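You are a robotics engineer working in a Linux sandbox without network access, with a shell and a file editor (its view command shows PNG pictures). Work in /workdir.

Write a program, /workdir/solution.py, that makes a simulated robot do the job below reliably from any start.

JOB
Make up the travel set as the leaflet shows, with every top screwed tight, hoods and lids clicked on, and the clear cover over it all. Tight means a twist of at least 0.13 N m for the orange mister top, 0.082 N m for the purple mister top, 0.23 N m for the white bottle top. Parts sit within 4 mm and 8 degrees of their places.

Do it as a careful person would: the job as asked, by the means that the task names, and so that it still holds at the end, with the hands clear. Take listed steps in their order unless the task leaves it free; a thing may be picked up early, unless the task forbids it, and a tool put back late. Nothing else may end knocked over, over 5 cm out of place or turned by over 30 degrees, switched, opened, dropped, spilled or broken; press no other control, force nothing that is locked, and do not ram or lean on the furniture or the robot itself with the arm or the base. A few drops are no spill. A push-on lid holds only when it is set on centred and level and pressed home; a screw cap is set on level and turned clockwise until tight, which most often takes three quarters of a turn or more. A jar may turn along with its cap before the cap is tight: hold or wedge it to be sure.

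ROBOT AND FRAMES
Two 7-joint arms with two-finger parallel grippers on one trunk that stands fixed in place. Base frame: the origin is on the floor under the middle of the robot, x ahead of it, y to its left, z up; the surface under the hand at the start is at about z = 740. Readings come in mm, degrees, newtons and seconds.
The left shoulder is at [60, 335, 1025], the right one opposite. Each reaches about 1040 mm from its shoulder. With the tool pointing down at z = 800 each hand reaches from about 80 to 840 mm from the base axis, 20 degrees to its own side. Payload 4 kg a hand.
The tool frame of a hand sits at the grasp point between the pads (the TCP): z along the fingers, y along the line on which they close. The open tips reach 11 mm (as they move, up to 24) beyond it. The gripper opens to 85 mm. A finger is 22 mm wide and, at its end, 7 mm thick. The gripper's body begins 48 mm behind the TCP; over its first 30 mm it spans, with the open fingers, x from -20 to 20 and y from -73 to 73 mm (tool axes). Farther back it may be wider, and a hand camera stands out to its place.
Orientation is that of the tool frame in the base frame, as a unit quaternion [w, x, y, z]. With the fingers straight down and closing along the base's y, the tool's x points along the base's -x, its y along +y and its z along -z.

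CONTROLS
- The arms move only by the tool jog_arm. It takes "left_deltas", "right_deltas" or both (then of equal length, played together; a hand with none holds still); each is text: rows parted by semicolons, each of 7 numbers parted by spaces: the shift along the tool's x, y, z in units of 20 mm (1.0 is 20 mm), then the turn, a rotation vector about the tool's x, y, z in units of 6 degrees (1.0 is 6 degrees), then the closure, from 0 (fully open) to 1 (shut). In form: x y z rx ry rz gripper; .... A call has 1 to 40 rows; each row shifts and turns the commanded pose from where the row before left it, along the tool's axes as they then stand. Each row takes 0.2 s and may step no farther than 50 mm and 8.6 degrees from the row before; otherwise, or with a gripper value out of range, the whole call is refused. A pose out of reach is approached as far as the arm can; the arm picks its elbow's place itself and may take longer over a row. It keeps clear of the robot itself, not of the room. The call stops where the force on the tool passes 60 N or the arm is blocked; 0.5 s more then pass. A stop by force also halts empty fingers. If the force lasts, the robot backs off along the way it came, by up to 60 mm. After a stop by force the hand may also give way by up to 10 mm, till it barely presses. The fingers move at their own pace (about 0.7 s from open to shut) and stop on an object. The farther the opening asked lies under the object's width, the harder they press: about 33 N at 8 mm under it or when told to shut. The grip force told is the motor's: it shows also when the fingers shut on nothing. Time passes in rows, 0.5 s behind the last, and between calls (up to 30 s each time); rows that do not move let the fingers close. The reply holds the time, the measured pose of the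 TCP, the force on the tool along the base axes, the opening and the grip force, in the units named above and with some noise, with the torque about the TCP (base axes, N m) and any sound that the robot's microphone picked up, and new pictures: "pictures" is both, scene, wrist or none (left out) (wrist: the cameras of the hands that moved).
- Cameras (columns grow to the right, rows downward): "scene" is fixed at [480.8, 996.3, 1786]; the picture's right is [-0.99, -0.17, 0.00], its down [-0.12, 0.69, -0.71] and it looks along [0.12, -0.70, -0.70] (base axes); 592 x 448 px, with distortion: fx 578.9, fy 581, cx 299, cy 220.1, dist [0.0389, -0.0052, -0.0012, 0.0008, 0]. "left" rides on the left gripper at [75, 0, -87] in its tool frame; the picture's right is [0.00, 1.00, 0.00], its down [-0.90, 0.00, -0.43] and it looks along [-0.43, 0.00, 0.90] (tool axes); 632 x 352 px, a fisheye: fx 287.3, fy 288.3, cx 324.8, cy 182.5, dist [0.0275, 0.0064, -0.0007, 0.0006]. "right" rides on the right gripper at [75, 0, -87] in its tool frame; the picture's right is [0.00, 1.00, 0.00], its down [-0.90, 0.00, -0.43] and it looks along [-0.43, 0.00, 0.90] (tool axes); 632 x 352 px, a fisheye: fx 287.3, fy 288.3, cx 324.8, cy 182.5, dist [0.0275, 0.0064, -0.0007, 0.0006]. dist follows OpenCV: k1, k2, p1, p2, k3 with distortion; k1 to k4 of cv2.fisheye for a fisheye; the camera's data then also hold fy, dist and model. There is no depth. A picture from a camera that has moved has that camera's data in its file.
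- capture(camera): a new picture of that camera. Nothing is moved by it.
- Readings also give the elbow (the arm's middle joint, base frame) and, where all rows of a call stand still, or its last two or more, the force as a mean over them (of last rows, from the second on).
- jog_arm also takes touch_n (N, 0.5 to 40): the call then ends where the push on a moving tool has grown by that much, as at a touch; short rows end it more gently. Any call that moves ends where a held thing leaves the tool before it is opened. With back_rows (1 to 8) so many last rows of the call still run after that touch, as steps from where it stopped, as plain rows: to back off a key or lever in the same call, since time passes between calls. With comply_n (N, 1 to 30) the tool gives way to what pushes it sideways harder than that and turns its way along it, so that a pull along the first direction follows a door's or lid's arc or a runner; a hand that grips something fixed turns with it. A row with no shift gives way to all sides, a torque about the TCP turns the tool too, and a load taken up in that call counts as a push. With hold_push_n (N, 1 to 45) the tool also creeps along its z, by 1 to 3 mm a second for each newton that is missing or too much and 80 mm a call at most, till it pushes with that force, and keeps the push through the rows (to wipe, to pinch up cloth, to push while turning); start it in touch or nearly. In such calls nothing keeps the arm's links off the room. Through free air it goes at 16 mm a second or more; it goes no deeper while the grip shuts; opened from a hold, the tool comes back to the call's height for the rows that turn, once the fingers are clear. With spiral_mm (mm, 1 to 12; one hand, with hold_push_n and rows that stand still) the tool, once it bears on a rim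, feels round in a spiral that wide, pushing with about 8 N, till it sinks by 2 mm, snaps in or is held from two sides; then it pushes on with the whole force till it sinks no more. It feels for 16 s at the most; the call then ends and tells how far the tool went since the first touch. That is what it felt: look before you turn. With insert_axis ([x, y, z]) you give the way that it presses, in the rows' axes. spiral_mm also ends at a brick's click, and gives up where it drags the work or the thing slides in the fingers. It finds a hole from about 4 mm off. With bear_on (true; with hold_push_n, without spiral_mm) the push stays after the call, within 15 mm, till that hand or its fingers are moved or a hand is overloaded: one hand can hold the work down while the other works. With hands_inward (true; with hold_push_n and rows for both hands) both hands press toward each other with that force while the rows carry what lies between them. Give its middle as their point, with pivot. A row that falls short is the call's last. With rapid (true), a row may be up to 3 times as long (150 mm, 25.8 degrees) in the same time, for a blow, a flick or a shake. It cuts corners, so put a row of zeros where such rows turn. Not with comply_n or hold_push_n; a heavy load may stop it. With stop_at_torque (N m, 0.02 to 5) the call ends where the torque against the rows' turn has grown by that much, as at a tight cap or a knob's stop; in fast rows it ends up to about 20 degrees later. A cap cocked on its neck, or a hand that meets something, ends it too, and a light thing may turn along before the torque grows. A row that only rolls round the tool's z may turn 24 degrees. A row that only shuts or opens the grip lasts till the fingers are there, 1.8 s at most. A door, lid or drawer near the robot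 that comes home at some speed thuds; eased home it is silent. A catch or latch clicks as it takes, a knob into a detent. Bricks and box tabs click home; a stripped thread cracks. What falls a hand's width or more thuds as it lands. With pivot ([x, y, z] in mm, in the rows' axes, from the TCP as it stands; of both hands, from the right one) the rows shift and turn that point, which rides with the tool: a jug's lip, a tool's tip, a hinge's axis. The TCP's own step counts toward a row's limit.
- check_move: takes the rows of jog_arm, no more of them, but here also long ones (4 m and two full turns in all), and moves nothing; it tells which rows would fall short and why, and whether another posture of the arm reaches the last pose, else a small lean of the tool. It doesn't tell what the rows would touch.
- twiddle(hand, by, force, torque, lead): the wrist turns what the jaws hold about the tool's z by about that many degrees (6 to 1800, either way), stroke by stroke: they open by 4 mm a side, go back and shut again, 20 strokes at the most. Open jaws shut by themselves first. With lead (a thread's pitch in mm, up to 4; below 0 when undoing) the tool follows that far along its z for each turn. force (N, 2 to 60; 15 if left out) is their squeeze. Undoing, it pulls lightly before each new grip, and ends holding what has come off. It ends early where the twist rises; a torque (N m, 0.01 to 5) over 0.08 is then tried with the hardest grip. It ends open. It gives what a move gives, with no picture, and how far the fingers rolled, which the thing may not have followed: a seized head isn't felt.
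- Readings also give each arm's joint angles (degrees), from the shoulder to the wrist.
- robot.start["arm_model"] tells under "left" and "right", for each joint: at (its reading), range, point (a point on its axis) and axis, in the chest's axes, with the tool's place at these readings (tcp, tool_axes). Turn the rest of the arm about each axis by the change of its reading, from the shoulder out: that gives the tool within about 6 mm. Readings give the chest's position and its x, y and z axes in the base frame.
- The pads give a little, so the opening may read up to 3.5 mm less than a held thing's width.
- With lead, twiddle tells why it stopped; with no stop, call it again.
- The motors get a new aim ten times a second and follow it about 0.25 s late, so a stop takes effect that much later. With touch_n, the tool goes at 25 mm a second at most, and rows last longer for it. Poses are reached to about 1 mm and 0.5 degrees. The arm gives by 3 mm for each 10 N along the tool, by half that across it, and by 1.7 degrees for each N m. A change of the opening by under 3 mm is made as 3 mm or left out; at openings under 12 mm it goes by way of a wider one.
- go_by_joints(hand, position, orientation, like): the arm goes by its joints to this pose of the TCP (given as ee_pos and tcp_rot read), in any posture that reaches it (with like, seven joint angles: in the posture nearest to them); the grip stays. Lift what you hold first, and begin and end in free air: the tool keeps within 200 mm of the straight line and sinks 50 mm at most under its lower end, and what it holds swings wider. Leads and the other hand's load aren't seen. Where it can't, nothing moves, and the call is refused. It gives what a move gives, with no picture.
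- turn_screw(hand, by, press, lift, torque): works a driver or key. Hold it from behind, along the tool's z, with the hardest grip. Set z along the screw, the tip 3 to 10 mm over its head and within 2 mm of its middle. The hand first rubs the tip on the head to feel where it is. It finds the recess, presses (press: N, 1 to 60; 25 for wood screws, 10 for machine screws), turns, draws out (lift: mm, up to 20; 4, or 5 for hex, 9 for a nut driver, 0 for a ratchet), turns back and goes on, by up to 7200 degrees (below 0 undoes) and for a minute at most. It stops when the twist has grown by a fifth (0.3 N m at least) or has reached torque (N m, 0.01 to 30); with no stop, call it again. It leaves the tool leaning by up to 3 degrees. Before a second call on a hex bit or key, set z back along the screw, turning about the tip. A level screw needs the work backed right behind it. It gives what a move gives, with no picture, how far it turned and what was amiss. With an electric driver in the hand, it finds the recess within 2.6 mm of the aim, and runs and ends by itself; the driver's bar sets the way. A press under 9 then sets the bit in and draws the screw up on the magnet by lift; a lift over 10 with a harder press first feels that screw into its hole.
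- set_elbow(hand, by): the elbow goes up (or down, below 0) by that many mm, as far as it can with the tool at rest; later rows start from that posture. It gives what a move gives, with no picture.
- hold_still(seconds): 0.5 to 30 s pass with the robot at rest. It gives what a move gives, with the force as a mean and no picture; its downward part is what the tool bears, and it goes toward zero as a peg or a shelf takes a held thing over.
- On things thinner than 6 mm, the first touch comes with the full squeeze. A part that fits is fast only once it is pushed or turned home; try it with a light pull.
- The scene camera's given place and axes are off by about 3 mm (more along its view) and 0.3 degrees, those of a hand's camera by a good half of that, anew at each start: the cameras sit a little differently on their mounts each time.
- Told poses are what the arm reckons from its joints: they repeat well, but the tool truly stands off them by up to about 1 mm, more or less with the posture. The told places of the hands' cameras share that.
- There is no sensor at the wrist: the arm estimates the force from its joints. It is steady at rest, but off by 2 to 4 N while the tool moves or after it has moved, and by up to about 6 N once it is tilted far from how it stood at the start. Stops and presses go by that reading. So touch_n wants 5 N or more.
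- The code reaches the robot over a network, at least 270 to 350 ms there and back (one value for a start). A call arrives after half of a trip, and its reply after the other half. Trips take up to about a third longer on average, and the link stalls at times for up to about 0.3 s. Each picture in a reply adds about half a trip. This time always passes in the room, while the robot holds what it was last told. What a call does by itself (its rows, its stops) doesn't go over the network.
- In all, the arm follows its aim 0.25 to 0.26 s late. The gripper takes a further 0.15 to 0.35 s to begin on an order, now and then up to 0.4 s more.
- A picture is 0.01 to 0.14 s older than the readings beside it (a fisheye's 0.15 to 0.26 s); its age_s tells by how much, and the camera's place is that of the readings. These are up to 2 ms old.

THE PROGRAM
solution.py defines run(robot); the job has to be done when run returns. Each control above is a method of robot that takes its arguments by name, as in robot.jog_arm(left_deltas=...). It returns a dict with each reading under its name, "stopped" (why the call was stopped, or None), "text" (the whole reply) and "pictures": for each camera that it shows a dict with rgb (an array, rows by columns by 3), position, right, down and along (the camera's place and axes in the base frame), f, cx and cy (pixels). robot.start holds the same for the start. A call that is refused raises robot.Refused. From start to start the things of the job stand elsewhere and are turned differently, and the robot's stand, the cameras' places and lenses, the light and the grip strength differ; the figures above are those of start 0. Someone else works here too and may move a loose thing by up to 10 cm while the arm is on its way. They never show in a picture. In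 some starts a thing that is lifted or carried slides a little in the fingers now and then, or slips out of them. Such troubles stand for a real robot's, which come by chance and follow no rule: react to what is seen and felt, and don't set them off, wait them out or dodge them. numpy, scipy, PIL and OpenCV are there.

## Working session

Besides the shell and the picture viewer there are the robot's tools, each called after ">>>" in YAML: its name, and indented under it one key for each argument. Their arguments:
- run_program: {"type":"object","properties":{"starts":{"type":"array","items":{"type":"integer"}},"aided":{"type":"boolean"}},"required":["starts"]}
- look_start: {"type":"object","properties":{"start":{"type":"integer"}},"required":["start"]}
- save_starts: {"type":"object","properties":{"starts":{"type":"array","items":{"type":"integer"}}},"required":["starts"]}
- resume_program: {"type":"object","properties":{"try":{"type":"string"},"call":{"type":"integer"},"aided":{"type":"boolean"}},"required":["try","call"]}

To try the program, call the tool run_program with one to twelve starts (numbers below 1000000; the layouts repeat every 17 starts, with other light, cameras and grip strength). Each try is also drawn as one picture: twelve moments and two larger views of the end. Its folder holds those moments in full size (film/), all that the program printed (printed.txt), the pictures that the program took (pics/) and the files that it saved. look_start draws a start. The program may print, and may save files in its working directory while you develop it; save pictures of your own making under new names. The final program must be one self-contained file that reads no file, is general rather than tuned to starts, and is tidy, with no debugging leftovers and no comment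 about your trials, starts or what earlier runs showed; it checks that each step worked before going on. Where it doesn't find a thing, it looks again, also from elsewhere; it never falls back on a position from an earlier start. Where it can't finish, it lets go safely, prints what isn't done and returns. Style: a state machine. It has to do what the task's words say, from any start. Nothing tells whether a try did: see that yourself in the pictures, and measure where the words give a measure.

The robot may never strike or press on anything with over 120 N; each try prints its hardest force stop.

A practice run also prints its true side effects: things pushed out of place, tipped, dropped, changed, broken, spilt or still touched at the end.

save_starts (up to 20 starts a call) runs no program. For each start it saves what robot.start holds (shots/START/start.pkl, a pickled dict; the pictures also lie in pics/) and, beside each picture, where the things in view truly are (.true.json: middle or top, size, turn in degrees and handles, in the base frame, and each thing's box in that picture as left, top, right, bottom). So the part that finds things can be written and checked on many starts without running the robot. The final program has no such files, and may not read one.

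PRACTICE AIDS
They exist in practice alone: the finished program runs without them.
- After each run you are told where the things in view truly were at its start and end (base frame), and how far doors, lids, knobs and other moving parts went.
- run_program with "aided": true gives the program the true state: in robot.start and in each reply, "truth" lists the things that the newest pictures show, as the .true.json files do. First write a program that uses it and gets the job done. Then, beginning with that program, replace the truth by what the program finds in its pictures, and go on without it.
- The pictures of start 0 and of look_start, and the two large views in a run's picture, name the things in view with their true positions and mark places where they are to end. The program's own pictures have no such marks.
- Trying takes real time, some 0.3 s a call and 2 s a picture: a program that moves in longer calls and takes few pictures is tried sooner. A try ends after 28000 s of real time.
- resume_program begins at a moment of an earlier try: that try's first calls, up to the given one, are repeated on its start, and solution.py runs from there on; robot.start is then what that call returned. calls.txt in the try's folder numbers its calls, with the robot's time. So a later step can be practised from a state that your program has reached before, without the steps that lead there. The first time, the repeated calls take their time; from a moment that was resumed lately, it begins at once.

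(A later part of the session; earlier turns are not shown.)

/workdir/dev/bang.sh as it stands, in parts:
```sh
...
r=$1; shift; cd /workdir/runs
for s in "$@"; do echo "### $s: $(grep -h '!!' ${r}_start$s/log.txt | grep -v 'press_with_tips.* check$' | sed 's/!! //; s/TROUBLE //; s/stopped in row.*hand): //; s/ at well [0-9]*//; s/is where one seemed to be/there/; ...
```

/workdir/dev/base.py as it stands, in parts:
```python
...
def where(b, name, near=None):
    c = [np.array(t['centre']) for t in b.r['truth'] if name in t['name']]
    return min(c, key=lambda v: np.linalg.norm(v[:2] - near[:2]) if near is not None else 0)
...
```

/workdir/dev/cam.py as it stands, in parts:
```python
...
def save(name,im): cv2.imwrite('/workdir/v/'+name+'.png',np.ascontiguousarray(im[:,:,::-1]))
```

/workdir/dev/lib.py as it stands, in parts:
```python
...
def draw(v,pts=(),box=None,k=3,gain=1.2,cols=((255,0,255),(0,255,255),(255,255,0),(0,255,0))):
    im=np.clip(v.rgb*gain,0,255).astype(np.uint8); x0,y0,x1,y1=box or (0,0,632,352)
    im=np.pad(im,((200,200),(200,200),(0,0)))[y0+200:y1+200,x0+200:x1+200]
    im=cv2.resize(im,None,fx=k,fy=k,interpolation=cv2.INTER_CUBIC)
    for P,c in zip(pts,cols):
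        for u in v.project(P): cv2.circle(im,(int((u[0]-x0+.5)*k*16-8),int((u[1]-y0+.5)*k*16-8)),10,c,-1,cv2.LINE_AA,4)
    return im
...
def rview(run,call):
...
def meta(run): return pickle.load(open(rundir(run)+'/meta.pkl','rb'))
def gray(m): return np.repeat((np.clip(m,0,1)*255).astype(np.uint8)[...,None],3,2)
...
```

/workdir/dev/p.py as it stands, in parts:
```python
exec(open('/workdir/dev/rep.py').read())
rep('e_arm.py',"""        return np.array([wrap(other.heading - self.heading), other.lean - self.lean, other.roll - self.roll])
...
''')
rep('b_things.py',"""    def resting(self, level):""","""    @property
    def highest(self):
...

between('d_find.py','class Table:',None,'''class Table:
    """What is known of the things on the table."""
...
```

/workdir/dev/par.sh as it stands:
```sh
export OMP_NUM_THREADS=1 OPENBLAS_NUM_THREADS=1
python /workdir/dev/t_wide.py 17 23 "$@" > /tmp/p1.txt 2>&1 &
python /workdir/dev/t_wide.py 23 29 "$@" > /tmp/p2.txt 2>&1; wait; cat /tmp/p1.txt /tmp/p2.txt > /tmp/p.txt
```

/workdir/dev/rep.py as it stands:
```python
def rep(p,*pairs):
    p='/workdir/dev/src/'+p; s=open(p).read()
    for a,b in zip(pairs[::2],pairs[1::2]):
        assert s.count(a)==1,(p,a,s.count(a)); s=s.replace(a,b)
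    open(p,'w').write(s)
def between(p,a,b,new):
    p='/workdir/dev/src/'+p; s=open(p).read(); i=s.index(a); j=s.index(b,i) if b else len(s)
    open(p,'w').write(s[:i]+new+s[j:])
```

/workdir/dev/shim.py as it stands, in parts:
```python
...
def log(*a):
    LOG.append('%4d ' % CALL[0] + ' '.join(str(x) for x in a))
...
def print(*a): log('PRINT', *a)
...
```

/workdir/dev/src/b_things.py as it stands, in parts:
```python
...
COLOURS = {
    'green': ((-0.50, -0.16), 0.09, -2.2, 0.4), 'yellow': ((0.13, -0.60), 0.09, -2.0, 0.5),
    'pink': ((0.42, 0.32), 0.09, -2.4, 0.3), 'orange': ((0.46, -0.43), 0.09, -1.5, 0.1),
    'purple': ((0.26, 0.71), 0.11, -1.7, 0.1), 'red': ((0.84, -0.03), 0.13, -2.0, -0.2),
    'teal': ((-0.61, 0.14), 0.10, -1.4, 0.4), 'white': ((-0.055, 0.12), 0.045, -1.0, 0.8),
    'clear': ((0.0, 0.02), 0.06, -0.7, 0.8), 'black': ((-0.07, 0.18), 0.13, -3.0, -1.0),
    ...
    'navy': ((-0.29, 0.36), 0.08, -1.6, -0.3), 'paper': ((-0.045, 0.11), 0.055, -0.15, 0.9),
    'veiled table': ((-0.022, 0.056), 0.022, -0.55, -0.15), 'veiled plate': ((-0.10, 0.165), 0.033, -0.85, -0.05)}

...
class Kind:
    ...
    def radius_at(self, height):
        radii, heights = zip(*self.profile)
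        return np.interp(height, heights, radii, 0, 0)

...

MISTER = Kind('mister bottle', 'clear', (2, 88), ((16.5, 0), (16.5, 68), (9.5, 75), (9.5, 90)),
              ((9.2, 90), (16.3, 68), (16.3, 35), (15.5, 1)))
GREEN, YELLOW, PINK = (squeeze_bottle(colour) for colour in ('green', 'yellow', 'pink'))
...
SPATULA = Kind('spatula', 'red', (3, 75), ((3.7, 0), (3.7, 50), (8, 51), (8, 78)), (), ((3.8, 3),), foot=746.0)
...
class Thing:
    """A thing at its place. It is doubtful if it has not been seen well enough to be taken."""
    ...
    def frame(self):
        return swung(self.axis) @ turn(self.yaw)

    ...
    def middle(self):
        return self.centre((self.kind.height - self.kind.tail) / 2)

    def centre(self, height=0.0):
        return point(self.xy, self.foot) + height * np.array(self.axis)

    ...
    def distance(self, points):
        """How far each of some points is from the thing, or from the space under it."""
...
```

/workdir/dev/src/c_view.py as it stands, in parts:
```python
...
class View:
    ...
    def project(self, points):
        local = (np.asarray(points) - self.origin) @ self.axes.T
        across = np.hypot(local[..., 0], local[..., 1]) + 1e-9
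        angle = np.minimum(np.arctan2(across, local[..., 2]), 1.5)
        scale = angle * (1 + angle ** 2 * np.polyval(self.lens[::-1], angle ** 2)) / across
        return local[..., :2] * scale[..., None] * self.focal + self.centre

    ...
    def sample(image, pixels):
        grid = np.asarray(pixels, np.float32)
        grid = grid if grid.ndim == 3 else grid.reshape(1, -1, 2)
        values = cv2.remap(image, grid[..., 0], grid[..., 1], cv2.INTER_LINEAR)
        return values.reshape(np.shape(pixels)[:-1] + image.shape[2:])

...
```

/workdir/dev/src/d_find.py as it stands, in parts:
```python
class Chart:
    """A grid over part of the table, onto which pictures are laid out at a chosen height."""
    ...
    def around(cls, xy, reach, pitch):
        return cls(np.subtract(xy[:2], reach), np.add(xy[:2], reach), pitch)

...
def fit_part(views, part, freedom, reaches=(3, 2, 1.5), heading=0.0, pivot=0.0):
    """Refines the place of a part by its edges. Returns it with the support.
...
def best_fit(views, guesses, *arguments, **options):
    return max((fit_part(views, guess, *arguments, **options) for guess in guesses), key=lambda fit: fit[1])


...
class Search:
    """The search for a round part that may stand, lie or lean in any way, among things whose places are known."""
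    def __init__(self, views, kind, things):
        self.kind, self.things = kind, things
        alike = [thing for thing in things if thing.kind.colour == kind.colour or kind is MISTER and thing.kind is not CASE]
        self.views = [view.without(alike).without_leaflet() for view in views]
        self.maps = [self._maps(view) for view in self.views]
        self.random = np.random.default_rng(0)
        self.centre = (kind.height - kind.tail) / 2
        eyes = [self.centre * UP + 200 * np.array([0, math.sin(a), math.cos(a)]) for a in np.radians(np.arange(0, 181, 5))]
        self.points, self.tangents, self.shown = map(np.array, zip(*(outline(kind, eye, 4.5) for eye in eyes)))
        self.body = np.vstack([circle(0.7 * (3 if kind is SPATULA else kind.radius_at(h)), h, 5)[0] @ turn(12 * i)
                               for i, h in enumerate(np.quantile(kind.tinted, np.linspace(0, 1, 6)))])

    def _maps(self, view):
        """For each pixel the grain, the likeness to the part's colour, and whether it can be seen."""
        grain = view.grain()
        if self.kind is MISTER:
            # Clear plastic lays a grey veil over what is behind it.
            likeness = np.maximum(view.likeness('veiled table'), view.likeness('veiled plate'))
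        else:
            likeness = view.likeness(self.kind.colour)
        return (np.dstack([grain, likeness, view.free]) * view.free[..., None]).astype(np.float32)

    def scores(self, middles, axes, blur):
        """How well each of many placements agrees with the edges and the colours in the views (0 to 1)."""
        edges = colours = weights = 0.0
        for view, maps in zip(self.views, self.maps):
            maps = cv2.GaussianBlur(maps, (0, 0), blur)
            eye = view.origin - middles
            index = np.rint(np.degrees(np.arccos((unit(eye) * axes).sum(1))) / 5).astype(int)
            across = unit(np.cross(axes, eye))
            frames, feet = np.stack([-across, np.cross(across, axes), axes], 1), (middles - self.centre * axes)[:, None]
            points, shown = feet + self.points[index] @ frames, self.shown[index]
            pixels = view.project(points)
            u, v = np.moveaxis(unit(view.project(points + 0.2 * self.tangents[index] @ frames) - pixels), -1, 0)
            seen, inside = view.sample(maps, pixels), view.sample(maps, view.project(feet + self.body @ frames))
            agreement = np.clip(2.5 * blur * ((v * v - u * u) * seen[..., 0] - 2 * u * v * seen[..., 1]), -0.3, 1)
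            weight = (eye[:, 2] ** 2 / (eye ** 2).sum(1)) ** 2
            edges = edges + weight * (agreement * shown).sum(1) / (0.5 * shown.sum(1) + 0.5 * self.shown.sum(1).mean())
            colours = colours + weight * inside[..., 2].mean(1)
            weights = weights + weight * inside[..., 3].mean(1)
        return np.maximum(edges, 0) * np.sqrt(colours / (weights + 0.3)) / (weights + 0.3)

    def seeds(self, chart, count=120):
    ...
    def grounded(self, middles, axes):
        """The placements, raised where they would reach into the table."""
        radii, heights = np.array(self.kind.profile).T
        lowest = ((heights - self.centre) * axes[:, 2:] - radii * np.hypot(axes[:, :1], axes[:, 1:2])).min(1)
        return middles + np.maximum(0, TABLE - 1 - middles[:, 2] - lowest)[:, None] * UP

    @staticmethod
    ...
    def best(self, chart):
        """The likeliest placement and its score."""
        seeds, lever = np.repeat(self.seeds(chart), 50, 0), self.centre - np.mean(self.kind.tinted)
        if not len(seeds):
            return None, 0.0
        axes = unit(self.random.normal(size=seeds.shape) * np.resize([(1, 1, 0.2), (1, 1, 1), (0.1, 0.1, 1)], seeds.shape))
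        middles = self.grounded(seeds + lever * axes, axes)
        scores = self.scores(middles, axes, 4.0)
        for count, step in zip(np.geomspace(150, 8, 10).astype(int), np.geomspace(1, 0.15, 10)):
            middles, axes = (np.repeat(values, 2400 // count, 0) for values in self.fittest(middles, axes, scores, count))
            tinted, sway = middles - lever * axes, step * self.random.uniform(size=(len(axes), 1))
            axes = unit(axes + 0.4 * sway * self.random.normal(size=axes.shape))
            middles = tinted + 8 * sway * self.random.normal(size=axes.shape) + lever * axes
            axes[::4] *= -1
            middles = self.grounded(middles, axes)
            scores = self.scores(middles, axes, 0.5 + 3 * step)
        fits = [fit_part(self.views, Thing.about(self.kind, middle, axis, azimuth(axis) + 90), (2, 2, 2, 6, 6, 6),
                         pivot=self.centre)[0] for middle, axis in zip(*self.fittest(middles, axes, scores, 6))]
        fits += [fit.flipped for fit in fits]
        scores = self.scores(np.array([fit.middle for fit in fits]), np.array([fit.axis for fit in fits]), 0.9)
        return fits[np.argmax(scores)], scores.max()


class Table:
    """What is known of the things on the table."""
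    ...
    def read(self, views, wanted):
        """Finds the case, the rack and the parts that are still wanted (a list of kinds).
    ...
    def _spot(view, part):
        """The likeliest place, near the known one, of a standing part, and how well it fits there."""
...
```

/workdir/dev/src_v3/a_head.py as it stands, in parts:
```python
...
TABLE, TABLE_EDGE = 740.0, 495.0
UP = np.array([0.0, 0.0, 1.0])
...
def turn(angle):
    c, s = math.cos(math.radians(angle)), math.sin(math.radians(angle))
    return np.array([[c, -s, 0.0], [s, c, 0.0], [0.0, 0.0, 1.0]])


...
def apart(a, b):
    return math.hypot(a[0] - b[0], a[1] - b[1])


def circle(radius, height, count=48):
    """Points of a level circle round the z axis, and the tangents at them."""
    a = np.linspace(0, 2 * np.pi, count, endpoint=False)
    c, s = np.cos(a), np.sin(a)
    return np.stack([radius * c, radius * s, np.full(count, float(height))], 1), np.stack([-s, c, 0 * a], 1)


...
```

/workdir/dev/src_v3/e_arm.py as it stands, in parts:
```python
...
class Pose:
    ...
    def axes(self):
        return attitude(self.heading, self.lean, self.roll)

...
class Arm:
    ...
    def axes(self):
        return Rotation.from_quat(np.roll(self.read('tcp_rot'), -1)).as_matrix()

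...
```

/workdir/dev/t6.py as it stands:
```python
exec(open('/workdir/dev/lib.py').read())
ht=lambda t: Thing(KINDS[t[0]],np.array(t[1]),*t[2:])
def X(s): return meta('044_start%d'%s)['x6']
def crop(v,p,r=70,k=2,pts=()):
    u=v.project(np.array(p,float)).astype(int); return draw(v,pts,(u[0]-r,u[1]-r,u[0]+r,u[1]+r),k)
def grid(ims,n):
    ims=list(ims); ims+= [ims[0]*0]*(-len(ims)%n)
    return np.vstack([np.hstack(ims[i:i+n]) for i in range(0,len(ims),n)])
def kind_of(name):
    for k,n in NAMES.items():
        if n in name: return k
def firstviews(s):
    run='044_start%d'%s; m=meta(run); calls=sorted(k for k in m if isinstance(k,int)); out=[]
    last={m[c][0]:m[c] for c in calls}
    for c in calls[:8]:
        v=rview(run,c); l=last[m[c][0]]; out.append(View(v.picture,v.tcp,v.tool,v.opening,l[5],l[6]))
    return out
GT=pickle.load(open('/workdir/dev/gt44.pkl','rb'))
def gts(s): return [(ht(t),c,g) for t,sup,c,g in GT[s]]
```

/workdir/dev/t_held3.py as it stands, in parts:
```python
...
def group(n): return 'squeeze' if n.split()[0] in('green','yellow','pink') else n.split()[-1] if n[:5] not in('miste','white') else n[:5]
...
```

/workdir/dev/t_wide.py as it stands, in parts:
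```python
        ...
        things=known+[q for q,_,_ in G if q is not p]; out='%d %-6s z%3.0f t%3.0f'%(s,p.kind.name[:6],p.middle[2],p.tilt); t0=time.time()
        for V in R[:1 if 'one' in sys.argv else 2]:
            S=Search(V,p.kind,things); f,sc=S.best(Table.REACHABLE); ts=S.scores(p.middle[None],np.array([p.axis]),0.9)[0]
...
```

```bash
cd /workdir; python - <<'EOF'
exec(open('/workdir/dev/rep.py').read())
rep('d_find.py',
"""        self.body = np.vstack([circle(0.7 * (3 if kind is SPATULA else kind.radius_at(h)), h, 5)[0] @ turn(12 * i)
                               for i, h in enumerate(np.quantile(kind.tinted, np.linspace(0, 1, 6)))])
""","""        heights = np.quantile(kind.tinted, np.linspace(0, 1, 7))
        self.body = np.vstack([circle(0.7 * (3 if kind is SPATULA else kind.radius_at(h)), h, 4)[0] @ turn(13 * i)
                               for i, h in enumerate(heights)])
        self.halo = np.array([(side * (kind.radius_at(h) + 4), 0, h) for h in heights for side in (-1, 1)])
""",
"""    def _maps(self, view):
        \"\"\"For each pixel the grain, the likeness to the part's colour, and whether it can be seen.\"\"\"
        grain = view.grain()
        if self.kind is MISTER:
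            # Clear plastic lays a grey veil over what is behind it.
            likeness = np.maximum(view.likeness('veiled table'), view.likeness('veiled plate'))
        else:
            likeness = view.likeness(self.kind.colour)
        return (np.dstack([grain, likeness, view.free]) * view.free[..., None]).astype(np.float32)
""","""    def _maps(self, view):
        \"\"\"For each pixel the grain, the likeness to the part's colour, and whether it can be seen.

        Clear plastic has no colour of its own, but lays a grey veil over what is behind it.
        \"\"\"
        colours = ('veiled table', 'veiled plate') if self.kind is MISTER else (self.kind.colour,)
        likeness = np.max([view.likeness(colour) for colour in colours], 0)
        return (np.dstack([view.grain(), likeness, view.free]) * view.free[..., None]).astype(np.float32)
""",
"""            maps = cv2.GaussianBlur(maps, (0, 0), blur)
            eye = view.origin - middles
""","""            maps = cv2.GaussianBlur(maps, (0, 0), blur)
            eye = view.origin - middles
""",
"""            seen, inside = view.sample(maps, pixels), view.sample(maps, view.project(feet + self.body @ frames))
""","""            seen = view.sample(maps, pixels)
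            inside, beside = (view.sample(maps, view.project(feet + spots @ frames)).mean(1) for spots in (self.body, self.halo))
""",
"""            colours = colours + weight * inside[..., 2].mean(1)
            weights = weights + weight * inside[..., 3].mean(1)
        return np.maximum(edges, 0) * np.sqrt(colours / (weights + 0.3)) / (weights + 0.3)
""","""            colours = colours + weight * (inside[:, 2] * (1 + beside[:, 3]) / 2 - beside[:, 2])
            weights = weights + weight * inside[:, 3]
        return np.maximum(edges, 0) * np.maximum(colours, 0) / (weights + 0.3) ** 2
""",
"""        \"\"\"The placements, raised where they would reach into the table.\"\"\"
        radii, heights = np.array(self.kind.profile).T
        lowest = ((heights - self.centre) * axes[:, 2:] - radii * np.hypot(axes[:, :1], axes[:, 1:2])).min(1)
        return middles + np.maximum(0, TABLE - 1 - middles[:, 2] - lowest)[:, None] * UP
""","""        \"\"\"The placements, raised where they would reach into the table and lowered where they would float.\"\"\"
        radii, heights = np.array(self.kind.profile).T
        lowest = middles[:, 2] + ((heights - self.centre) * axes[:, 2:] - radii * np.hypot(axes[:, :1], axes[:, 1:2])).min(1)
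        ground = middles * (1, 1, 0) + TABLE * UP
        support = np.max([np.where(thing.distance(ground) < 8, top, TABLE) for thing, top in self.tops.items()], 0)
        return middles + (np.clip(lowest, TABLE - 1, support + 2) - lowest)[:, None] * UP
""",
"""        self.kind, self.things = kind, things
        alike""","""        self.kind, self.things, self.tops = kind, things, {thing: thing.highest for thing in things}
        alike""",
"""            axes[::4] *= -1
            middles = self.grounded(middles, axes)
""","""            axes[::4] *= -1
            middles[::8] += self.kind.height * self.random.uniform(-0.3, 0.3, (len(axes[::8]), 1)) * axes[::8]
            middles = self.grounded(middles, axes)
""")
rep('b_things.py',"((9.2, 90), (16.3, 68), (16.3, 35), (15.5, 1)))","((9.2, 90), (16.3, 68), (16.3, 35), (15.5, 1)))")
EOF
cat dev/t_exam.py; cat > /tmp/s3.py <<'EOF'
_o=outline
def outline(kind,eye,pitch=1.6):
    if kind is MISTER:
        r=kind.rings; object.__setattr__(kind,'rings',((9.2,90),(16.3,68),(15.5,1)))
        try: return _o(kind,eye,pitch)
        finally: object.__setattr__(kind,'rings',r)
    return _o(kind,eye,pitch)
EOF
time bash dev/par.sh bottle,hood one /tmp/s3.py; cat /tmp/p.txt | sort -k2,2 -s
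```

```text
exec(open('/workdir/dev/lib.py').read())
from multiprocessing import Pool
ht = lambda t: Thing(KINDS[t[0]], np.array(t[1]), *t[2:])
def T(t): return '(%.0f,%.0f,%.0f y%.0f t%.0f az%.0f)' % (*t.middle[:2], t.foot, t.yaw % 180, t.tilt, azimuth(t.axis))
def one(job):
    run, (calls, name, things, c, r, s, truth) = job
    try: views = [rview(run, c) for c in calls]
    except Exception as e: return None
    tb = Table(); th = [ht(t) for t in things]; tb.case, tb.rack, tb.loose = th[0], th[1], th[2:]
    kind = KINDS[name]; part = Thing.about(kind, point(c, 770), UP); tb.loose.append(part)
    key = NAMES[kind]; t = min([t for t in truth if key in t['name']] or [None], key=lambda t: t and apart(t['centre'], c))
    S = []; global best_fit
    bf = best_fit
    def spy(*a, **k): r = bf(*a, **k); S.append(r[1]); return r
    best_fit = spy
    try: out = T(tb.examine(views, part))
    except Trouble as e: out = 'NONE'
    best_fit = bf
    return '%s %d %s %s s%.2f | %s' % (run[:-1].replace('_start','/'), calls[-1], name[:9], out, S[0] if S else 0, t and ('%s y%d t%d z%d' % ([round(x) for x in t['centre'][:2]], t['yaw'] % 180, t['tilt'], t['foot_top_z'][0])))
jobs = []
for d in sorted(glob.glob('/workdir/runs/%s_*' % sys.argv[1])):
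    run = d.split('/')[-1] + '/'; seen = set()
    for e in meta(run).get('searches', []):
        key = (e[1], tuple(np.round(np.array(e[3]) / 25)))
        if len(e[0]) == 4 and any(k in e[1] for k in sys.argv[2:]) and key not in seen: seen.add(key); jobs.append((run, e))
with Pool(2) as p:
    for r in p.imap(one, jobs):
        if r: print(r)
17 mister z758 t 89 | W ok 0.062 (true 0.064) | C ok 0.077 s0.56 | false 0.012 s0.28 14s
17 mister z787 t 90 | W ok 0.105 (true 0.102) | C ok 0.106 s0.45 | false 0.017 s0.22 14s
18 mister z786 t 91 | W ok 0.094 (true 0.086) | C ok 0.121 s0.54 | false 0.015 s0.20 14s
18 mister z787 t 87 | W ok 0.115 (true 0.120) | C ok 0.124 s0.48 | false 0.020 s0.24 14s
19 mister z786 t 88 | W ok 0.107 (true 0.109) | C ok 0.111 s0.47 | false 0.013 s0.28 14s
19 mister z786 t 81 | W ok 0.111 (true 0.107) | C ok 0.139 s0.51 | false 0.016 s0.18 14s
20 mister z786 t 89 | W ok 0.103 (true 0.087) | C ok 0.119 s0.44 | false 0.007 s0.16 13s
20 mister z786 t 90 | W ok 0.118 (true 0.103) | C ok 0.117 s0.40 | false 0.010 s0.23 14s
21 mister z755 t 90 | W NO[588 224 787] 0.032 (true 0.019) | C ok 0.031 s0.44 | false 0.016 s0.27 11s
21 mister z756 t 89 | W NO[614 201 787] 0.043 (true 0.030) | C NO d18 a171 0.047 s0.38 | false 0.014 s0.22 9s
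22 mister z757 t 91 | W NO[602 254 790] 0.043 (true 0.035) | C NO d19 a157 0.045 s0.28 | false 0.011 s0.23 10s
22 mister z786 t 89 | W ok 0.108 (true 0.097) | C NO d6 a4 0.091 s0.39 | false 0.020 s0.21 13s
23 mister z785 t 96 | W ok 0.080 (true 0.069) | C ok 0.086 s0.46 | false 0.010 s0.17 14s
23 mister z772 t 62 | W ok 0.039 (true 0.035) | C ok 0.035 s0.41 | false 0.036 s0.26 14s
24 mister z756 t 90 | W NO[722  24 808] 0.018 (true 0.003) | C NO d5 a7 0.034 s0.35 | false 0.014 s0.26 14s
24 mister z766 t 90 | W ok 0.050 (true 0.040) | C ok 0.069 s0.38 | false 0.015 s0.22 13s
25 mister z786 t 89 | W ok 0.065 (true 0.062) | C ok 0.093 s0.51 | false 0.013 s0.30 13s
25 mister z786 t 90 | W ok 0.087 (true 0.076) | C ok 0.106 s0.53 | false 0.015 s0.33 14s
26 mister z756 t 89 | W ok 0.045 (true 0.031) | C ok 0.074 s0.45 | false 0.019 s0.24 13s
26 mister z786 t 88 | W ok 0.087 (true 0.073) | C NO d19 a176 0.116 s0.54 | false 0.016 s0.20 13s
27 mister z756 t 91 | W ok 0.065 (true 0.060) | C ok 0.077 s0.48 | false 0.014 s0.29 9s
27 mister z786 t 89 | W ok 0.140 (true 0.138) | C ok 0.127 s0.48 | false 0.034 s0.22 9s
28 mister z756 t 89 | W ok 0.053 (true 0.051) | C ok 0.078 s0.42 | false 0.017 s0.39 13s
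28 mister z757 t 89 | W NO[485 464 790] 0.040 (true 0.019) | C ok 0.040 s0.33 | false 0.025 s0.36 13s
17 orange z752 t 91 | W ok 0.102 (true 0.099) | C ok 0.130 s0.71 | false 0.019 s0.30 9s
19 orange z751 t  1 | W ok 0.244 (true 0.246) | C ok 0.340 s0.82 | false 0.000 s0.29 9s
20 orange z769 t 90 | W ok 0.072 (true 0.066) | C ok 0.121 s0.74 | false 0.000 s0.18 9s
21 orange z774 t 46 | W ok 0.079 (true 0.071) | C ok 0.109 s0.64 | false 0.000 s0.20 6s
22 orange z750 t 91 | W ok 0.132 (true 0.133) | C ok 0.152 s0.66 | false 0.015 s0.39 9s
23 orange z781 t  2 | W ok 0.088 (true 0.086) | C ok 0.206 s0.70 | false 0.000 s0.23 9s
24 orange z781 t  1 | W ok 0.136 (true 0.134) | C ok 0.218 s0.77 | false 0.012 s0.28 9s
25 orange z781 t  0 | W ok 0.082 (true 0.083) | C ok 0.264 s0.77 | false 0.001 s0.26 9s
26 orange z781 t  1 | W ok 0.097 (true 0.087) | C ok 0.247 s0.75 | false 0.000 s0.14 8s
27 orange z751 t 91 | W ok 0.116 (true 0.103) | C ok 0.168 s0.76 | false 0.002 s0.32 6s
28 orange z751 t 91 | W ok 0.101 (true 0.083) | C ok 0.126 s0.64 | false 0.017 s0.34 8s
17 purple z768 t 89 | W ok 0.127 (true 0.115) | C ok 0.255 s0.63 | false 0.000 s0.28 9s
19 purple z781 t 91 | W ok 0.144 (true 0.123) | C ok 0.169 s0.61 | false 0.001 s0.59 9s
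20 purple z770 t180 | W ok 0.035 (true 0.032) | C ok 0.070 s0.66 | false 0.001 s0.43 9s
21 purple z769 t 92 | W ok 0.149 (true 0.100) | C ok 0.173 s0.58 | false 0.002 s0.36 6s
22 purple z782 t  0 | W ok 0.211 (true 0.211) | C ok 0.240 s0.70 | false 0.003 s0.36 9s
23 purple z781 t  0 | W ok 0.139 (true 0.144) | C ok 0.279 s0.73 | false 0.001 s0.47 9s
24 purple z751 t 90 | W NO[593 -50 828] 0.001 (true 0.027) | C ok 0.256 s0.67 | false 0.000 s0.08 9s
25 purple z782 t  1 | W ok 0.121 (true 0.119) | C ok 0.250 s0.65 | false 0.002 s0.29 9s
26 purple z781 t  0 | W ok 0.134 (true 0.120) | C ok 0.262 s0.74 | false 0.003 s0.31 6s
27 purple z751 t  0 | W ok 0.049 (true 0.028) | C ok 0.410 s0.77 | false 0.000 s0.26 8s
28 purple z769 t 89 | W ok 0.108 (true 0.096) | C ok 0.155 s0.58 | false 0.004 s0.29 8s
real	4m11.840s
user	8m2.876s
sys	0m2.177s
```

```bash
cd /workdir; cat > /tmp/a.py <<'EOF'
exec(open('/workdir/dev/t6.py').read()); exec(open('/tmp/s3.py').read())
ims=[]
for s,i in ((21,1),(22,0),(22,1),(26,1)):
    x=X(s); run='044_start%d'%s; G=gts(s); p,calls,g=G[i]; things=[ht(t) for t in x['known']]+[q for q,_,_ in G if q is not p]
    V=[rview(run,c) for c in calls]; S=Search(V,p.kind,things); f,sc=S.best(Chart.around(g,70,4))
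    print(s,sc,S.scores(p.middle[None],np.array([p.axis]),0.9), f.middle,f.axis,p.middle,p.axis)
    for v,m in zip(V,S.maps):
        def O(t): 
            P,_,sh=outline(t.kind,(v.origin-t.centre())@t.frame,4); return t.centre()+P[sh]@t.frame.T
        u=v.project(p.middle).astype(int); im=draw(v,[O(p),O(f)],(u[0]-80,u[1]-65,u[0]+80,u[1]+65),2)
        ims.append(im)
        if v is V[0]: ims.append(cv2.resize(np.pad(gray(m[...,2]*0.8+0.2*m[...,3]),((100,100),(100,100),(0,0)))[u[1]+35:u[1]+165,u[0]+20:u[0]+180],None,fx=2,fy=2))
save('a',grid(ims,5))
EOF
python /tmp/a.py
```

```text
21 0.04716502459476018 [0.04] [621.75 233.68 757.79] (np.float64(0.14322953240478845), np.float64(0.982351381888732), np.float64(0.12029572536674724)) [617.8  215.99 755.53] (np.float64(-0.11455757496902493), np.float64(-0.9932168159146295), np.float64(0.01992281610669947))
22 0.04487430135050526 [0.03] [602.86 263.37 761.66] (np.float64(0.8401062573413778), np.float64(0.4053946623612561), np.float64(-0.36038402030340433)) [586.72 252.84 756.51] (np.float64(-0.8422452097443238), np.float64(-0.5389635320114566), np.float64(-0.011887717378680414))
22 0.09085775865757233 [0.09] [785.96 154.2  782.88] (np.float64(0.9375807970940336), np.float64(-0.34184542252444966), np.float64(-0.06390582140672037)) [780.62 155.09 785.9 ] (np.float64(0.9243337464447804), np.float64(-0.3811619430660171), np.float64(0.01796380643112185))
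26 0.11648865646096407 [0.1] [604.85 111.08 786.18] (np.float64(-0.5209163680177007), np.float64(-0.8533327745099908), np.float64(0.02166359795417703)) [614.79 127.02 785.98] (np.float64(0.49264039783277835), np.float64(0.8694968894772551), np.float64(0.03578543855452755))
```

View /workdir/v/a.png

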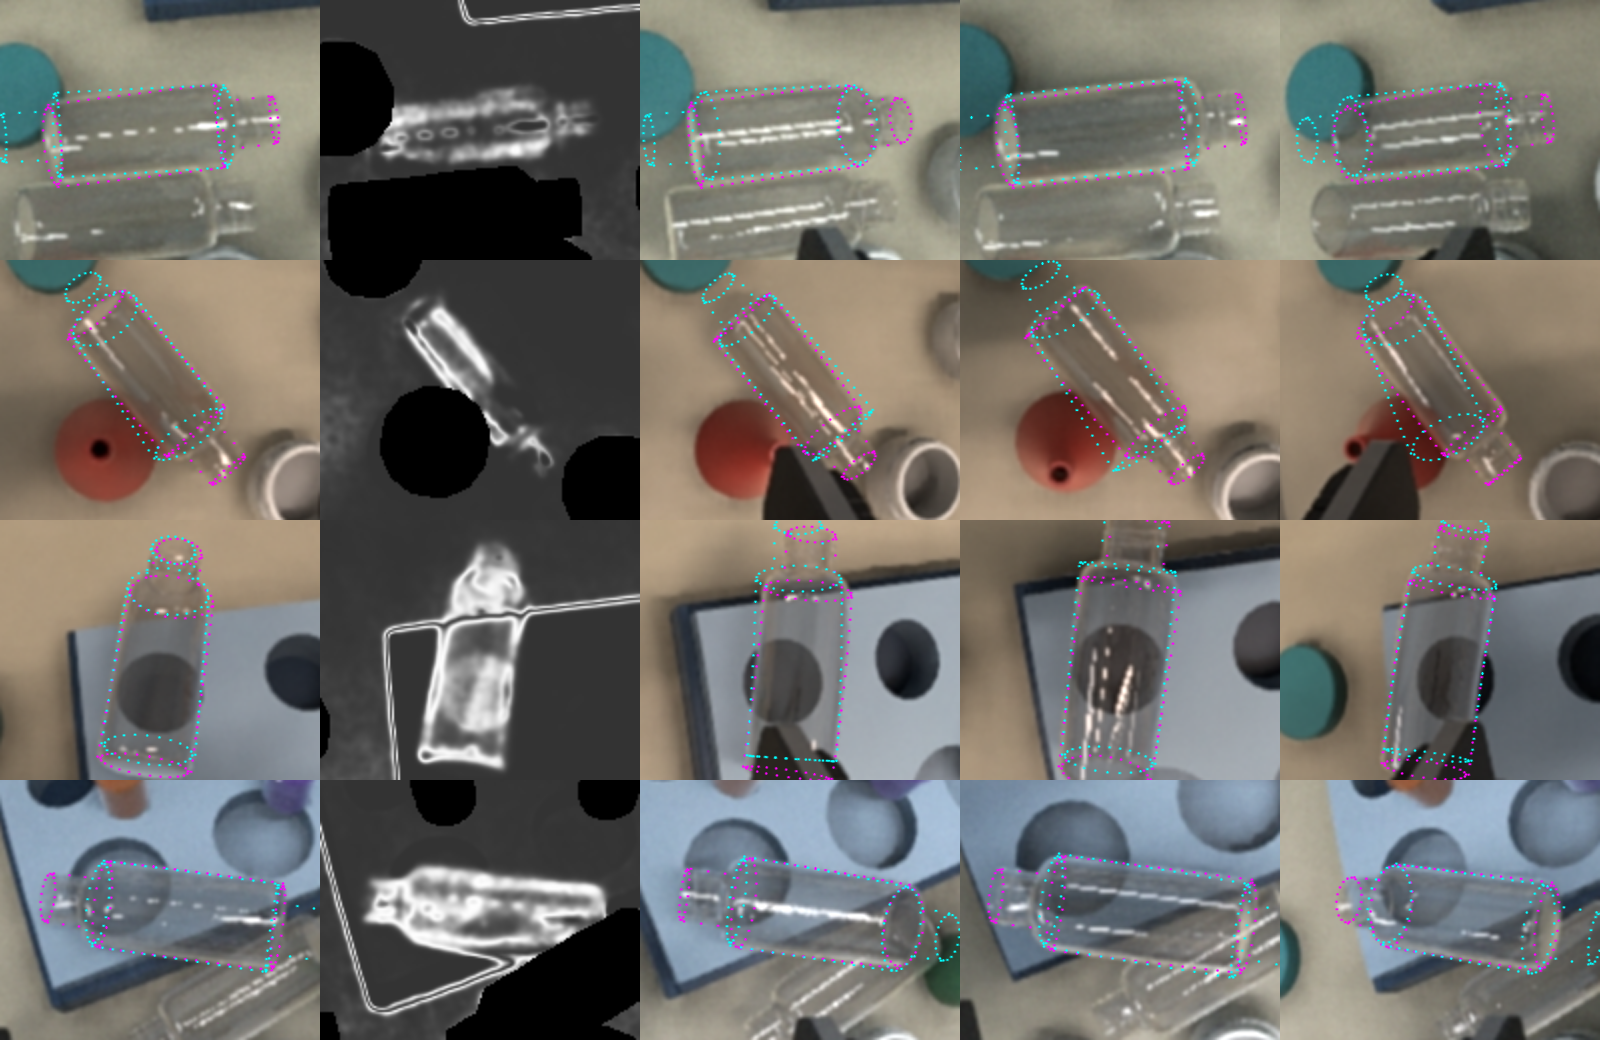

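```bash
cd /workdir; cat > /tmp/s4.py <<'EOF'
P=dict(foot=1,third=1,vis=1.0)
for a in sys.argv:
    if '=' in a: P[a.split('=')[0]]=eval(a.split('=')[1])
COLOURS['veil']=((-0.05,0.105),0.03,-0.8,-0.25)
class Search(Search):
    def __init__(self, views, kind, things):
        super().__init__(views, kind, things)
        if P['foot']: self.halo=np.vstack([self.halo,[(x,0,kind.tinted[0]-h) for x in (-5,5) for h in (9,16)]])
    def _maps(self, view):
        colours = ('veiled table', 'veiled plate')+('veil',)*P['third'] if self.kind is MISTER else (self.kind.colour,)
        likeness = np.max([view.likeness(colour) for colour in colours], 0)
        return (np.dstack([view.grain(), likeness, view.free]) * view.free[..., None]).astype(np.float32)
EOF
sed -i "s/^        for V in R\[:1 if 'one' in sys.argv else 2\]:/        for V in R[:1 if 'one' in sys.argv else 0 if 'close' in sys.argv else 2]:/" dev/t_wide.py
time bash dev/par.sh bottle close /tmp/s3.py /tmp/s4.py; cut -c1-80 /tmp/p.txt > /tmp/q1; bash dev/par.sh bottle close /tmp/s4.py; cut -c20-80 /tmp/p.txt | paste /tmp/q1 -
```

```text
17 mister z758 t 89 | C ok 0.077 s0.56 | false 0.024 s0.14 7s	 | C ok 0.056 s0.49 | false 0.019 s0.12 9s
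17 mister z787 t 90 | C ok 0.109 s0.45 | false 0.018 s0.19 7s	 | C ok 0.083 s0.40 | false 0.019 s0.20 8s
18 mister z786 t 91 | C ok 0.116 s0.54 | false 0.014 s0.23 7s	 | C ok 0.084 s0.47 | false 0.016 s0.24 8s
18 mister z787 t 87 | C ok 0.117 s0.48 | false 0.022 s0.25 7s	 | C ok 0.089 s0.42 | false 0.022 s0.25 8s
19 mister z786 t 88 | C ok 0.117 s0.47 | false 0.016 s0.21 7s	 | C ok 0.090 s0.42 | false 0.014 s0.20 8s
19 mister z786 t 81 | C ok 0.136 s0.50 | false 0.050 s0.25 7s	 | C ok 0.101 s0.45 | false 0.049 s0.22 8s
20 mister z786 t 89 | C ok 0.124 s0.44 | false 0.009 s0.16 7s	 | C ok 0.088 s0.38 | false 0.007 s0.14 8s
20 mister z786 t 90 | C ok 0.123 s0.40 | false 0.008 s0.19 7s	 | C ok 0.091 s0.35 | false 0.012 s0.16 8s
21 mister z755 t 90 | C ok 0.034 s0.43 | false 0.026 s0.24 7s	 | C ok 0.021 s0.35 | false 0.025 s0.24 8s
21 mister z756 t 89 | C ok 0.042 s0.37 | false 0.020 s0.26 6s	 | C ok 0.028 s0.33 | false 0.015 s0.27 8s
22 mister z757 t 91 | C NO d19 a158 0.044 s0.30 | false 0.017 s0.25 6s	 | C NO d20 a156 0.031 s0.27 | false 0.016 s0.24 8s
22 mister z786 t 89 | C ok 0.107 s0.45 | false 0.019 s0.22 6s	 | C ok 0.069 s0.39 | false 0.023 s0.21 8s
23 mister z785 t 96 | C ok 0.100 s0.46 | false 0.013 s0.15 7s	 | C ok 0.074 s0.40 | false 0.010 s0.15 8s
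23 mister z772 t 62 | C ok 0.043 s0.42 | false 0.024 s0.24 7s	 | C ok 0.035 s0.36 | false 0.028 s0.22 8s
24 mister z756 t 90 | C NO d6 a7 0.034 s0.36 | false 0.017 s0.23 7s	 | C NO d39 a120 0.026 s0.31 | false 0.015 s0.22 8s
24 mister z766 t 90 | C ok 0.076 s0.44 | false 0.017 s0.22 7s	 | C ok 0.062 s0.44 | false 0.014 s0.21 8s
25 mister z786 t 89 | C ok 0.094 s0.51 | false 0.025 s0.36 7s	 | C ok 0.069 s0.46 | false 0.021 s0.26 8s
25 mister z786 t 90 | C ok 0.104 s0.53 | false 0.019 s0.23 7s	 | C ok 0.076 s0.46 | false 0.018 s0.31 8s
26 mister z756 t 89 | C ok 0.073 s0.48 | false 0.024 s0.25 7s	 | C ok 0.055 s0.43 | false 0.021 s0.27 8s
26 mister z786 t 88 | C ok 0.108 s0.52 | false 0.021 s0.20 7s	 | C ok 0.079 s0.43 | false 0.019 s0.19 7s
27 mister z756 t 91 | C ok 0.081 s0.49 | false 0.020 s0.30 7s	 | C ok 0.057 s0.40 | false 0.014 s0.26 8s
27 mister z786 t 89 | C ok 0.122 s0.48 | false 0.033 s0.23 7s	 | C ok 0.093 s0.42 | false 0.027 s0.28 8s
28 mister z756 t 89 | C ok 0.088 s0.42 | false 0.017 s0.28 7s	 | C ok 0.067 s0.37 | false 0.013 s0.31 8s
28 mister z757 t 89 | C ok 0.037 s0.31 | false 0.026 s0.36 7s	 | C ok 0.027 s0.30 | false 0.022 s0.31 8s
real	1m26.442s
user	2m47.415s
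sys	0m1.567s
```

```bash
cd /workdir; python - <<'EOF'
exec(open('/workdir/dev/rep.py').read())
rep('b_things.py',"""    'veiled table': ((-0.022, 0.056), 0.022, -0.55, -0.15), 'veiled plate': ((-0.10, 0.165), 0.033, -0.85, -0.05)}""",
"""    'veil': ((-0.05, 0.105), 0.03, -0.8, -0.25), 'veiled table': ((-0.022, 0.056), 0.022, -0.55, -0.15),
    'veiled plate': ((-0.10, 0.165), 0.033, -0.85, -0.05)}""")
rep('d_find.py',"colours = ('veiled table', 'veiled plate') if","colours = ('veil', 'veiled table', 'veiled plate') if",
"""        self.halo = np.array([(side * (kind.radius_at(h) + 4), 0, h) for h in heights for side in (-1, 1)])
""","""        halo = [(kind.radius_at(h) + 4, h) for h in heights] + [(5, heights[0] - 9), (5, heights[0] - 16)]
        self.halo = np.array([(side * r, 0, h) for r, h in halo for side in (-1, 1)])
""")
EOF
cat dev/t_read.py; cat > /tmp/a.py <<'EOF'
exec(open('/workdir/dev/t6.py').read())
import re
R4=MISTER.rings; R3=((9.2,90),(16.3,68),(15.5,1)); res={}
for d in sorted(glob.glob('runs/04[34]_*')):
    run=d.split('/')[-1]+'/'; m=meta(run); L=open(d+'/log.txt').read()
    for e in m.get('fits',[]):
        if e[1]!='mister bottle' or e[5][2]<0.99: continue
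        tr=re.search(r'\n *%d +truth (.*)'%e[0],L); T=[np.array(eval(t),float)+np.sign(eval(t))*0.0 for t in re.findall(r'mister bottle (\[[^]]*\])',tr.group(1))] if tr else []
        if not T: continue
        t=min(T,key=lambda t:apart(t,e[2])); v=rview(run,e[0]); key='locate' if e[6][2]==0.3 else 'check' if e[6][0]==2 else 'held'
        if key=='held': 
            p=Thing(MISTER,e[2],e[3],e[4],e[5])
        for name,R in (('4',R4),('3',R3)):
            object.__setattr__(MISTER,'rings',R); p=Thing(MISTER,e[2].copy(),e[3],e[4],e[5])
            if key=='locate':
                rough,score=Table._spot(v,p); f,s=best_fit([v],[replace(rough,xy=rough.xy+sh) for sh in itertools.product((0,-2.5,2.5),repeat=2)],(3,3,.3,.1,.1,5),(4,3,2,1.5))
            else: f,s=fit_part([v],p,e[6],*e[7],**e[8]); score=0
            res.setdefault((key,name),[]).append((apart(f.middle,t),s,score))
for k,r in sorted(res.items()):
    r=np.array(r); print(k,len(r),'err',np.percentile(r[:,0],(50,90,100)),'sup',np.percentile(r[:,1],(0,10,50)),'score',np.percentile(r[:,2],(0,10,50)).round(3))
EOF
python /tmp/a.py
```

```text
exec(open('/workdir/dev/lib.py').read())
import time
SC={}
_pk=Chart.peaks
for s in map(int,sys.argv[1:]):
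    V,T=sviews(s); tb=Table(); t0=time.time(); rec=[]
    def pk(self,score,count,spacing):
        r=_pk(self,score,count+1,spacing)
        if self is Table.FRONT: rec.append('/'.join('%.2f'%x[1] for x in r[-2:]))
        return r[:count]
    Chart.peaks=pk
    tb.read(V,[st.kind for st in STEPS]); out=[]
    W=world(s)
    for t in tb.things():
        c=[x for x in T if NAMES.get(t.kind,t.kind.name if t.kind is not CASE else 'travel case') in x['name'] and (t.kind is not POT or 'lid' not in x['name'])]
        d=min([apart(x['centre'],t.xy) for x in c]+[999]); d2=min([apart(w.xy,t.xy) for w in W if w.kind is t.kind]+[999])
        if min(d,d2)>4: out.append('%s %s d%.0f/%.0f'%(t.kind.name,t.xy.round(),d,d2))
    print(s,len(tb.things()),'%.0fs'%(time.time()-t0),'rack %.0f'%tb.rack.yaw,[round(w.yaw) for w in W if w.kind is RACK],[x['yaw'] for x in T if 'spatula' in x['name']][:1],out,' '.join(rec))
('check', '3') 24 err [ 1.21  1.66 48.87] sup [0.25 0.65 0.75] score [0. 0. 0.]
('check', '4') 24 err [ 1.22  1.76 48.93] sup [0.26 0.58 0.65] score [0. 0. 0.]
('held', '3') 23 err [1.05 1.68 1.99] sup [0.42 0.48 0.6 ] score [0. 0. 0.]
('held', '4') 23 err [1.13 1.63 2.34] sup [0.38 0.44 0.49] score [0. 0. 0.]
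('locate', '3') 49 err [  1.24   2.63 310.06] sup [0.38 0.54 0.62] score [0.02 0.34 0.42]
('locate', '4') 49 err [  1.29   2.14 309.81] sup [0.32 0.56 0.63] score [0.02 0.36 0.42]
```

```bash
cd /workdir; export OMP_NUM_THREADS=1; python - <<'EOF'
exec(open('/workdir/dev/rep.py').read())
rep('b_things.py',"((9.2, 90), (16.3, 68), (16.3, 35), (15.5, 1)))","((9.2, 90), (16.3, 68), (15.5, 1)))")
EOF
(python dev/t_read.py 0 1 2 3 4 5 6 7 8 > /tmp/p1.txt & python dev/t_read.py 9 10 11 12 13 14 15 16 > /tmp/p2.txt; wait); cat /tmp/p1.txt /tmp/p2.txt | awk '{print $1,$2,$3,$(NF-10),$(NF-1),$NF}' | paste - - - 
time python dev/t_exam.py 042 "" | cut -c1-120 | awk 'NR<=70'
```

```text
0 22 11s [] 0.55/0.02 0.13/0.03	1 22 11s d999/6'] 0.53/0.04 0.12/0.03	2 22 11s [] 0.53/0.09 0.13/0.05
3 22 11s d5/5'] 0.55/0.01 0.14/0.04	4 22 11s d999/8'] 0.58/0.03 0.16/0.03	5 22 11s [] 0.57/0.08 0.13/0.02
6 22 11s [] 0.53/0.13 0.11/0.04	7 22 11s [] 0.57/0.01 0.11/0.02	8 22 11s d999/7'] 0.56/0.02 0.12/0.02
9 22 11s [] 0.37/0.10 0.19/0.05	10 22 12s [] 0.59/0.03 0.15/0.04	11 22 11s d5/5'] 0.48/0.01 0.14/0.04
12 22 11s d999/6'] 0.51/0.05 0.16/0.05	13 22 11s d999/4'] 0.46/0.10 0.10/0.04	14 22 11s [] 0.54/0.04 0.14/0.05
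15 22 11s [] 0.47/0.01 0.12/0.04	16 22 11s [] 0.44/0.01 0.11/0.04	
042/1 267 orange ho (635,-176,740 y0 t0 az0) s0.70 | [635, -175] y111 t0 z740
042/1 365 white bot (596,-116,753 y55 t89 az145) s0.74 | None
042/1 383 white bot (580,-145,740 y0 t0 az0) s0.74 | None
042/1 631 cream pot (594,103,740 y0 t0 az0) s0.65 | [594, 104] y76 t0 z740
042/1 730 pot lid (891,73,740 y0 t0 az0) s0.76 | None
042/1 787 funnel (574,255,740 y0 t0 az0) s0.76 | [574, 255] y66 t0 z740
042/1 842 dropper (651,-150,744 y175 t87 az-95) s0.65 | [652, -151] y168 t87 z735
042/1 862 dropper (641,-202,744 y180 t86 az90) s0.64 | [641, -200] y176 t87 z734
042/15 114 yellow bo (554,-127,740 y0 t0 az0) s0.75 | [555, -126] y129 t0 z740
042/15 260 purple mi (639,-222,752 y26 t91 az-64) s0.69 | [640, -220] y26 t90 z738
042/15 879 orange ho NONE s0.00 | [711, 1] y23 t180 z758
042/15 901 orange ho NONE s0.00 | [711, 1] y23 t180 z758
042/15 923 orange ho NONE s0.00 | [711, 1] y23 t180 z758
042/15 945 orange ho NONE s0.00 | [711, 1] y23 t180 z758
042/15 967 orange ho NONE s0.00 | [711, 1] y23 t180 z758
042/15 1218 white bot (656,-227,762 y0 t180 az-180) s0.60 | None
042/15 1424 pot lid (647,226,740 y0 t0 az0) s0.77 | None
042/15 1485 funnel (565,21,740 y0 t0 az0) s0.83 | [565, 21] y69 t0 z740
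042/15 1658 funnel (554,18,740 y0 t0 az0) s0.80 | [553, 18] y112 t0 z740
042/16 45 mister bo NONE s0.00 | [659, -160] y96 t0 z740
042/16 627 white bot (562,-265,753 y148 t89 az58) s0.73 | None
042/16 741 cream pot (551,88,740 y0 t0 az0) s0.73 | [551, 88] y71 t0 z740
042/16 794 cream pot (618,78,740 y0 t0 az0) s0.76 | [618, 78] y73 t0 z740
042/16 846 pot lid (653,241,740 y0 t0 az0) s0.81 | None
042/17 155 orange mi (774,-242,819 y104 t2 az170) s0.46 | [773, -242] y64 t0 z750
042/17 420 white bot (619,-72,762 y0 t180 az-180) s0.67 | None
042/17 470 white bot (590,-76,754 y92 t90 az-178) s0.70 | None
042/17 560 white bot (589,-70,762 y0 t180 az-180) s0.62 | None
042/17 806 pot lid (732,269,740 y0 t0 az0) s0.86 | None
042/17 920 dropper (727,-345,746 y165 t1 az34) s0.67 | [727, -346] y64 t2 z746
042/17 970 spatula (703,-196,746 y72 t0 az53) s0.65 | [703, -196] y76 t0 z740
042/19 68 mister bo (629,-251,740 y0 t0 az0) s0.46 | [629, -253] y93 t0 z740
042/19 118 green bot (605,75,758 y136 t88 az46) s0.69 | [605, 74] y135 t90 z734
042/19 138 green bot (630,-168,740 y0 t0 az0) s0.63 | [631, -169] y99 t0 z740
042/19 835 white bot (778,-73,833 y40 t1 az105) s0.60 | None
042/20 124 pink bott (606,1,758 y162 t90 az72) s0.52 | [606, 1] y162 t90 z732
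042/20 144 pink bott (596,-39,740 y0 t0 az0) s0.66 | [597, -39] y59 t0 z740
042/20 195 orange mi (710,-132,791 y68 t113 az158) s0.64 | [713, -133] y65 t112 z761
042/20 216 orange mi (609,-153,752 y180 t89 az90) s0.62 | [611, -155] y0 t90 z739
042/20 242 orange mi (563,-233,752 y145 t91 az55) s0.65 | [563, -235] y145 t90 z738
042/20 497 orange ho (530,-359,751 y123 t89 az33) s0.60 | [531, -359] y122 t90 z736
042/20 515 orange ho (594,-313,751 y89 t89 az179) s0.65 | [596, -314] y91 t90 z736
042/20 533 orange ho (603,-317,764 y0 t180 az-180) s0.75 | [604, -318] y42 t180 z740
042/20 587 orange ho (614,-304,740 y0 t0 az0) s0.66 | [615, -305] y60 t0 z740
042/20 924 pot lid (650,216,740 y0 t0 az0) s0.78 | None
042/20 988 pot lid (732,263,740 y0 t0 az0) s0.78 | None
042/22 45 mister bo (628,-21,756 y98 t73 az8) s0.47 | [627, -21] y102 t71 z736
042/22 64 mister bo NONE s0.00 | [639, -308] y135 t90 z737
042/22 85 mister bo NONE s0.00 | [651, -228] y115 t0 z740
042/22 106 mister bo NONE s0.00 | [651, -228] y115 t0 z740
042/22 168 mister bo NONE s0.00 | [644, -293] y178 t90 z736
042/22 186 mister bo NONE s0.00 | [647, -314] y154 t0 z740
042/22 312 orange mi (889,81,753 y52 t93 az143) s0.66 | [890, 80] y62 t91 z738
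042/22 331 orange mi (589,-29,752 y179 t91 az89) s0.64 | [590, -29] y179 t90 z738
042/22 357 orange mi (535,-92,752 y10 t91 az100) s0.67 | [536, -93] y10 t90 z735
042/22 786 cream pot (605,119,740 y0 t0 az0) s0.68 | [605, 119] y77 t0 z740
042/22 835 cream pot (552,217,740 y0 t0 az0) s0.72 | [551, 216] y102 t0 z740
042/22 884 pot lid (738,223,740 y0 t0 az0) s0.72 | None
042/23 356 purple ho NONE s0.00 | [34, -683] y111 t180 z0
042/23 377 purple ho NONE s0.00 | [34, -683] y111 t180 z0
042/23 398 purple ho NONE s0.00 | [34, -683] y111 t180 z0
042/23 463 purple ho NONE s0.00 | [34, -683] y111 t180 z0
042/23 485 purple ho NONE s0.00 | [34, -683] y111 t180 z0
042/23 595 white bot NONE s0.00 | None
042/23 617 white bot NONE s0.00 | None
042/23 644 white bot NONE s0.00 | None
042/23 722 white bot NONE s0.00 | None
042/23 742 white bot NONE s0.00 | None
042/23 943 pot lid (641,226,740 y0 t0 az0) s0.75 | None
042/23 1030 funnel (539,160,763 y132 t107 az-138) s0.59 | [539, 160] y34 t111 z722
real	3m19.789s
user	6m13.775s
sys	0m15.766s
```

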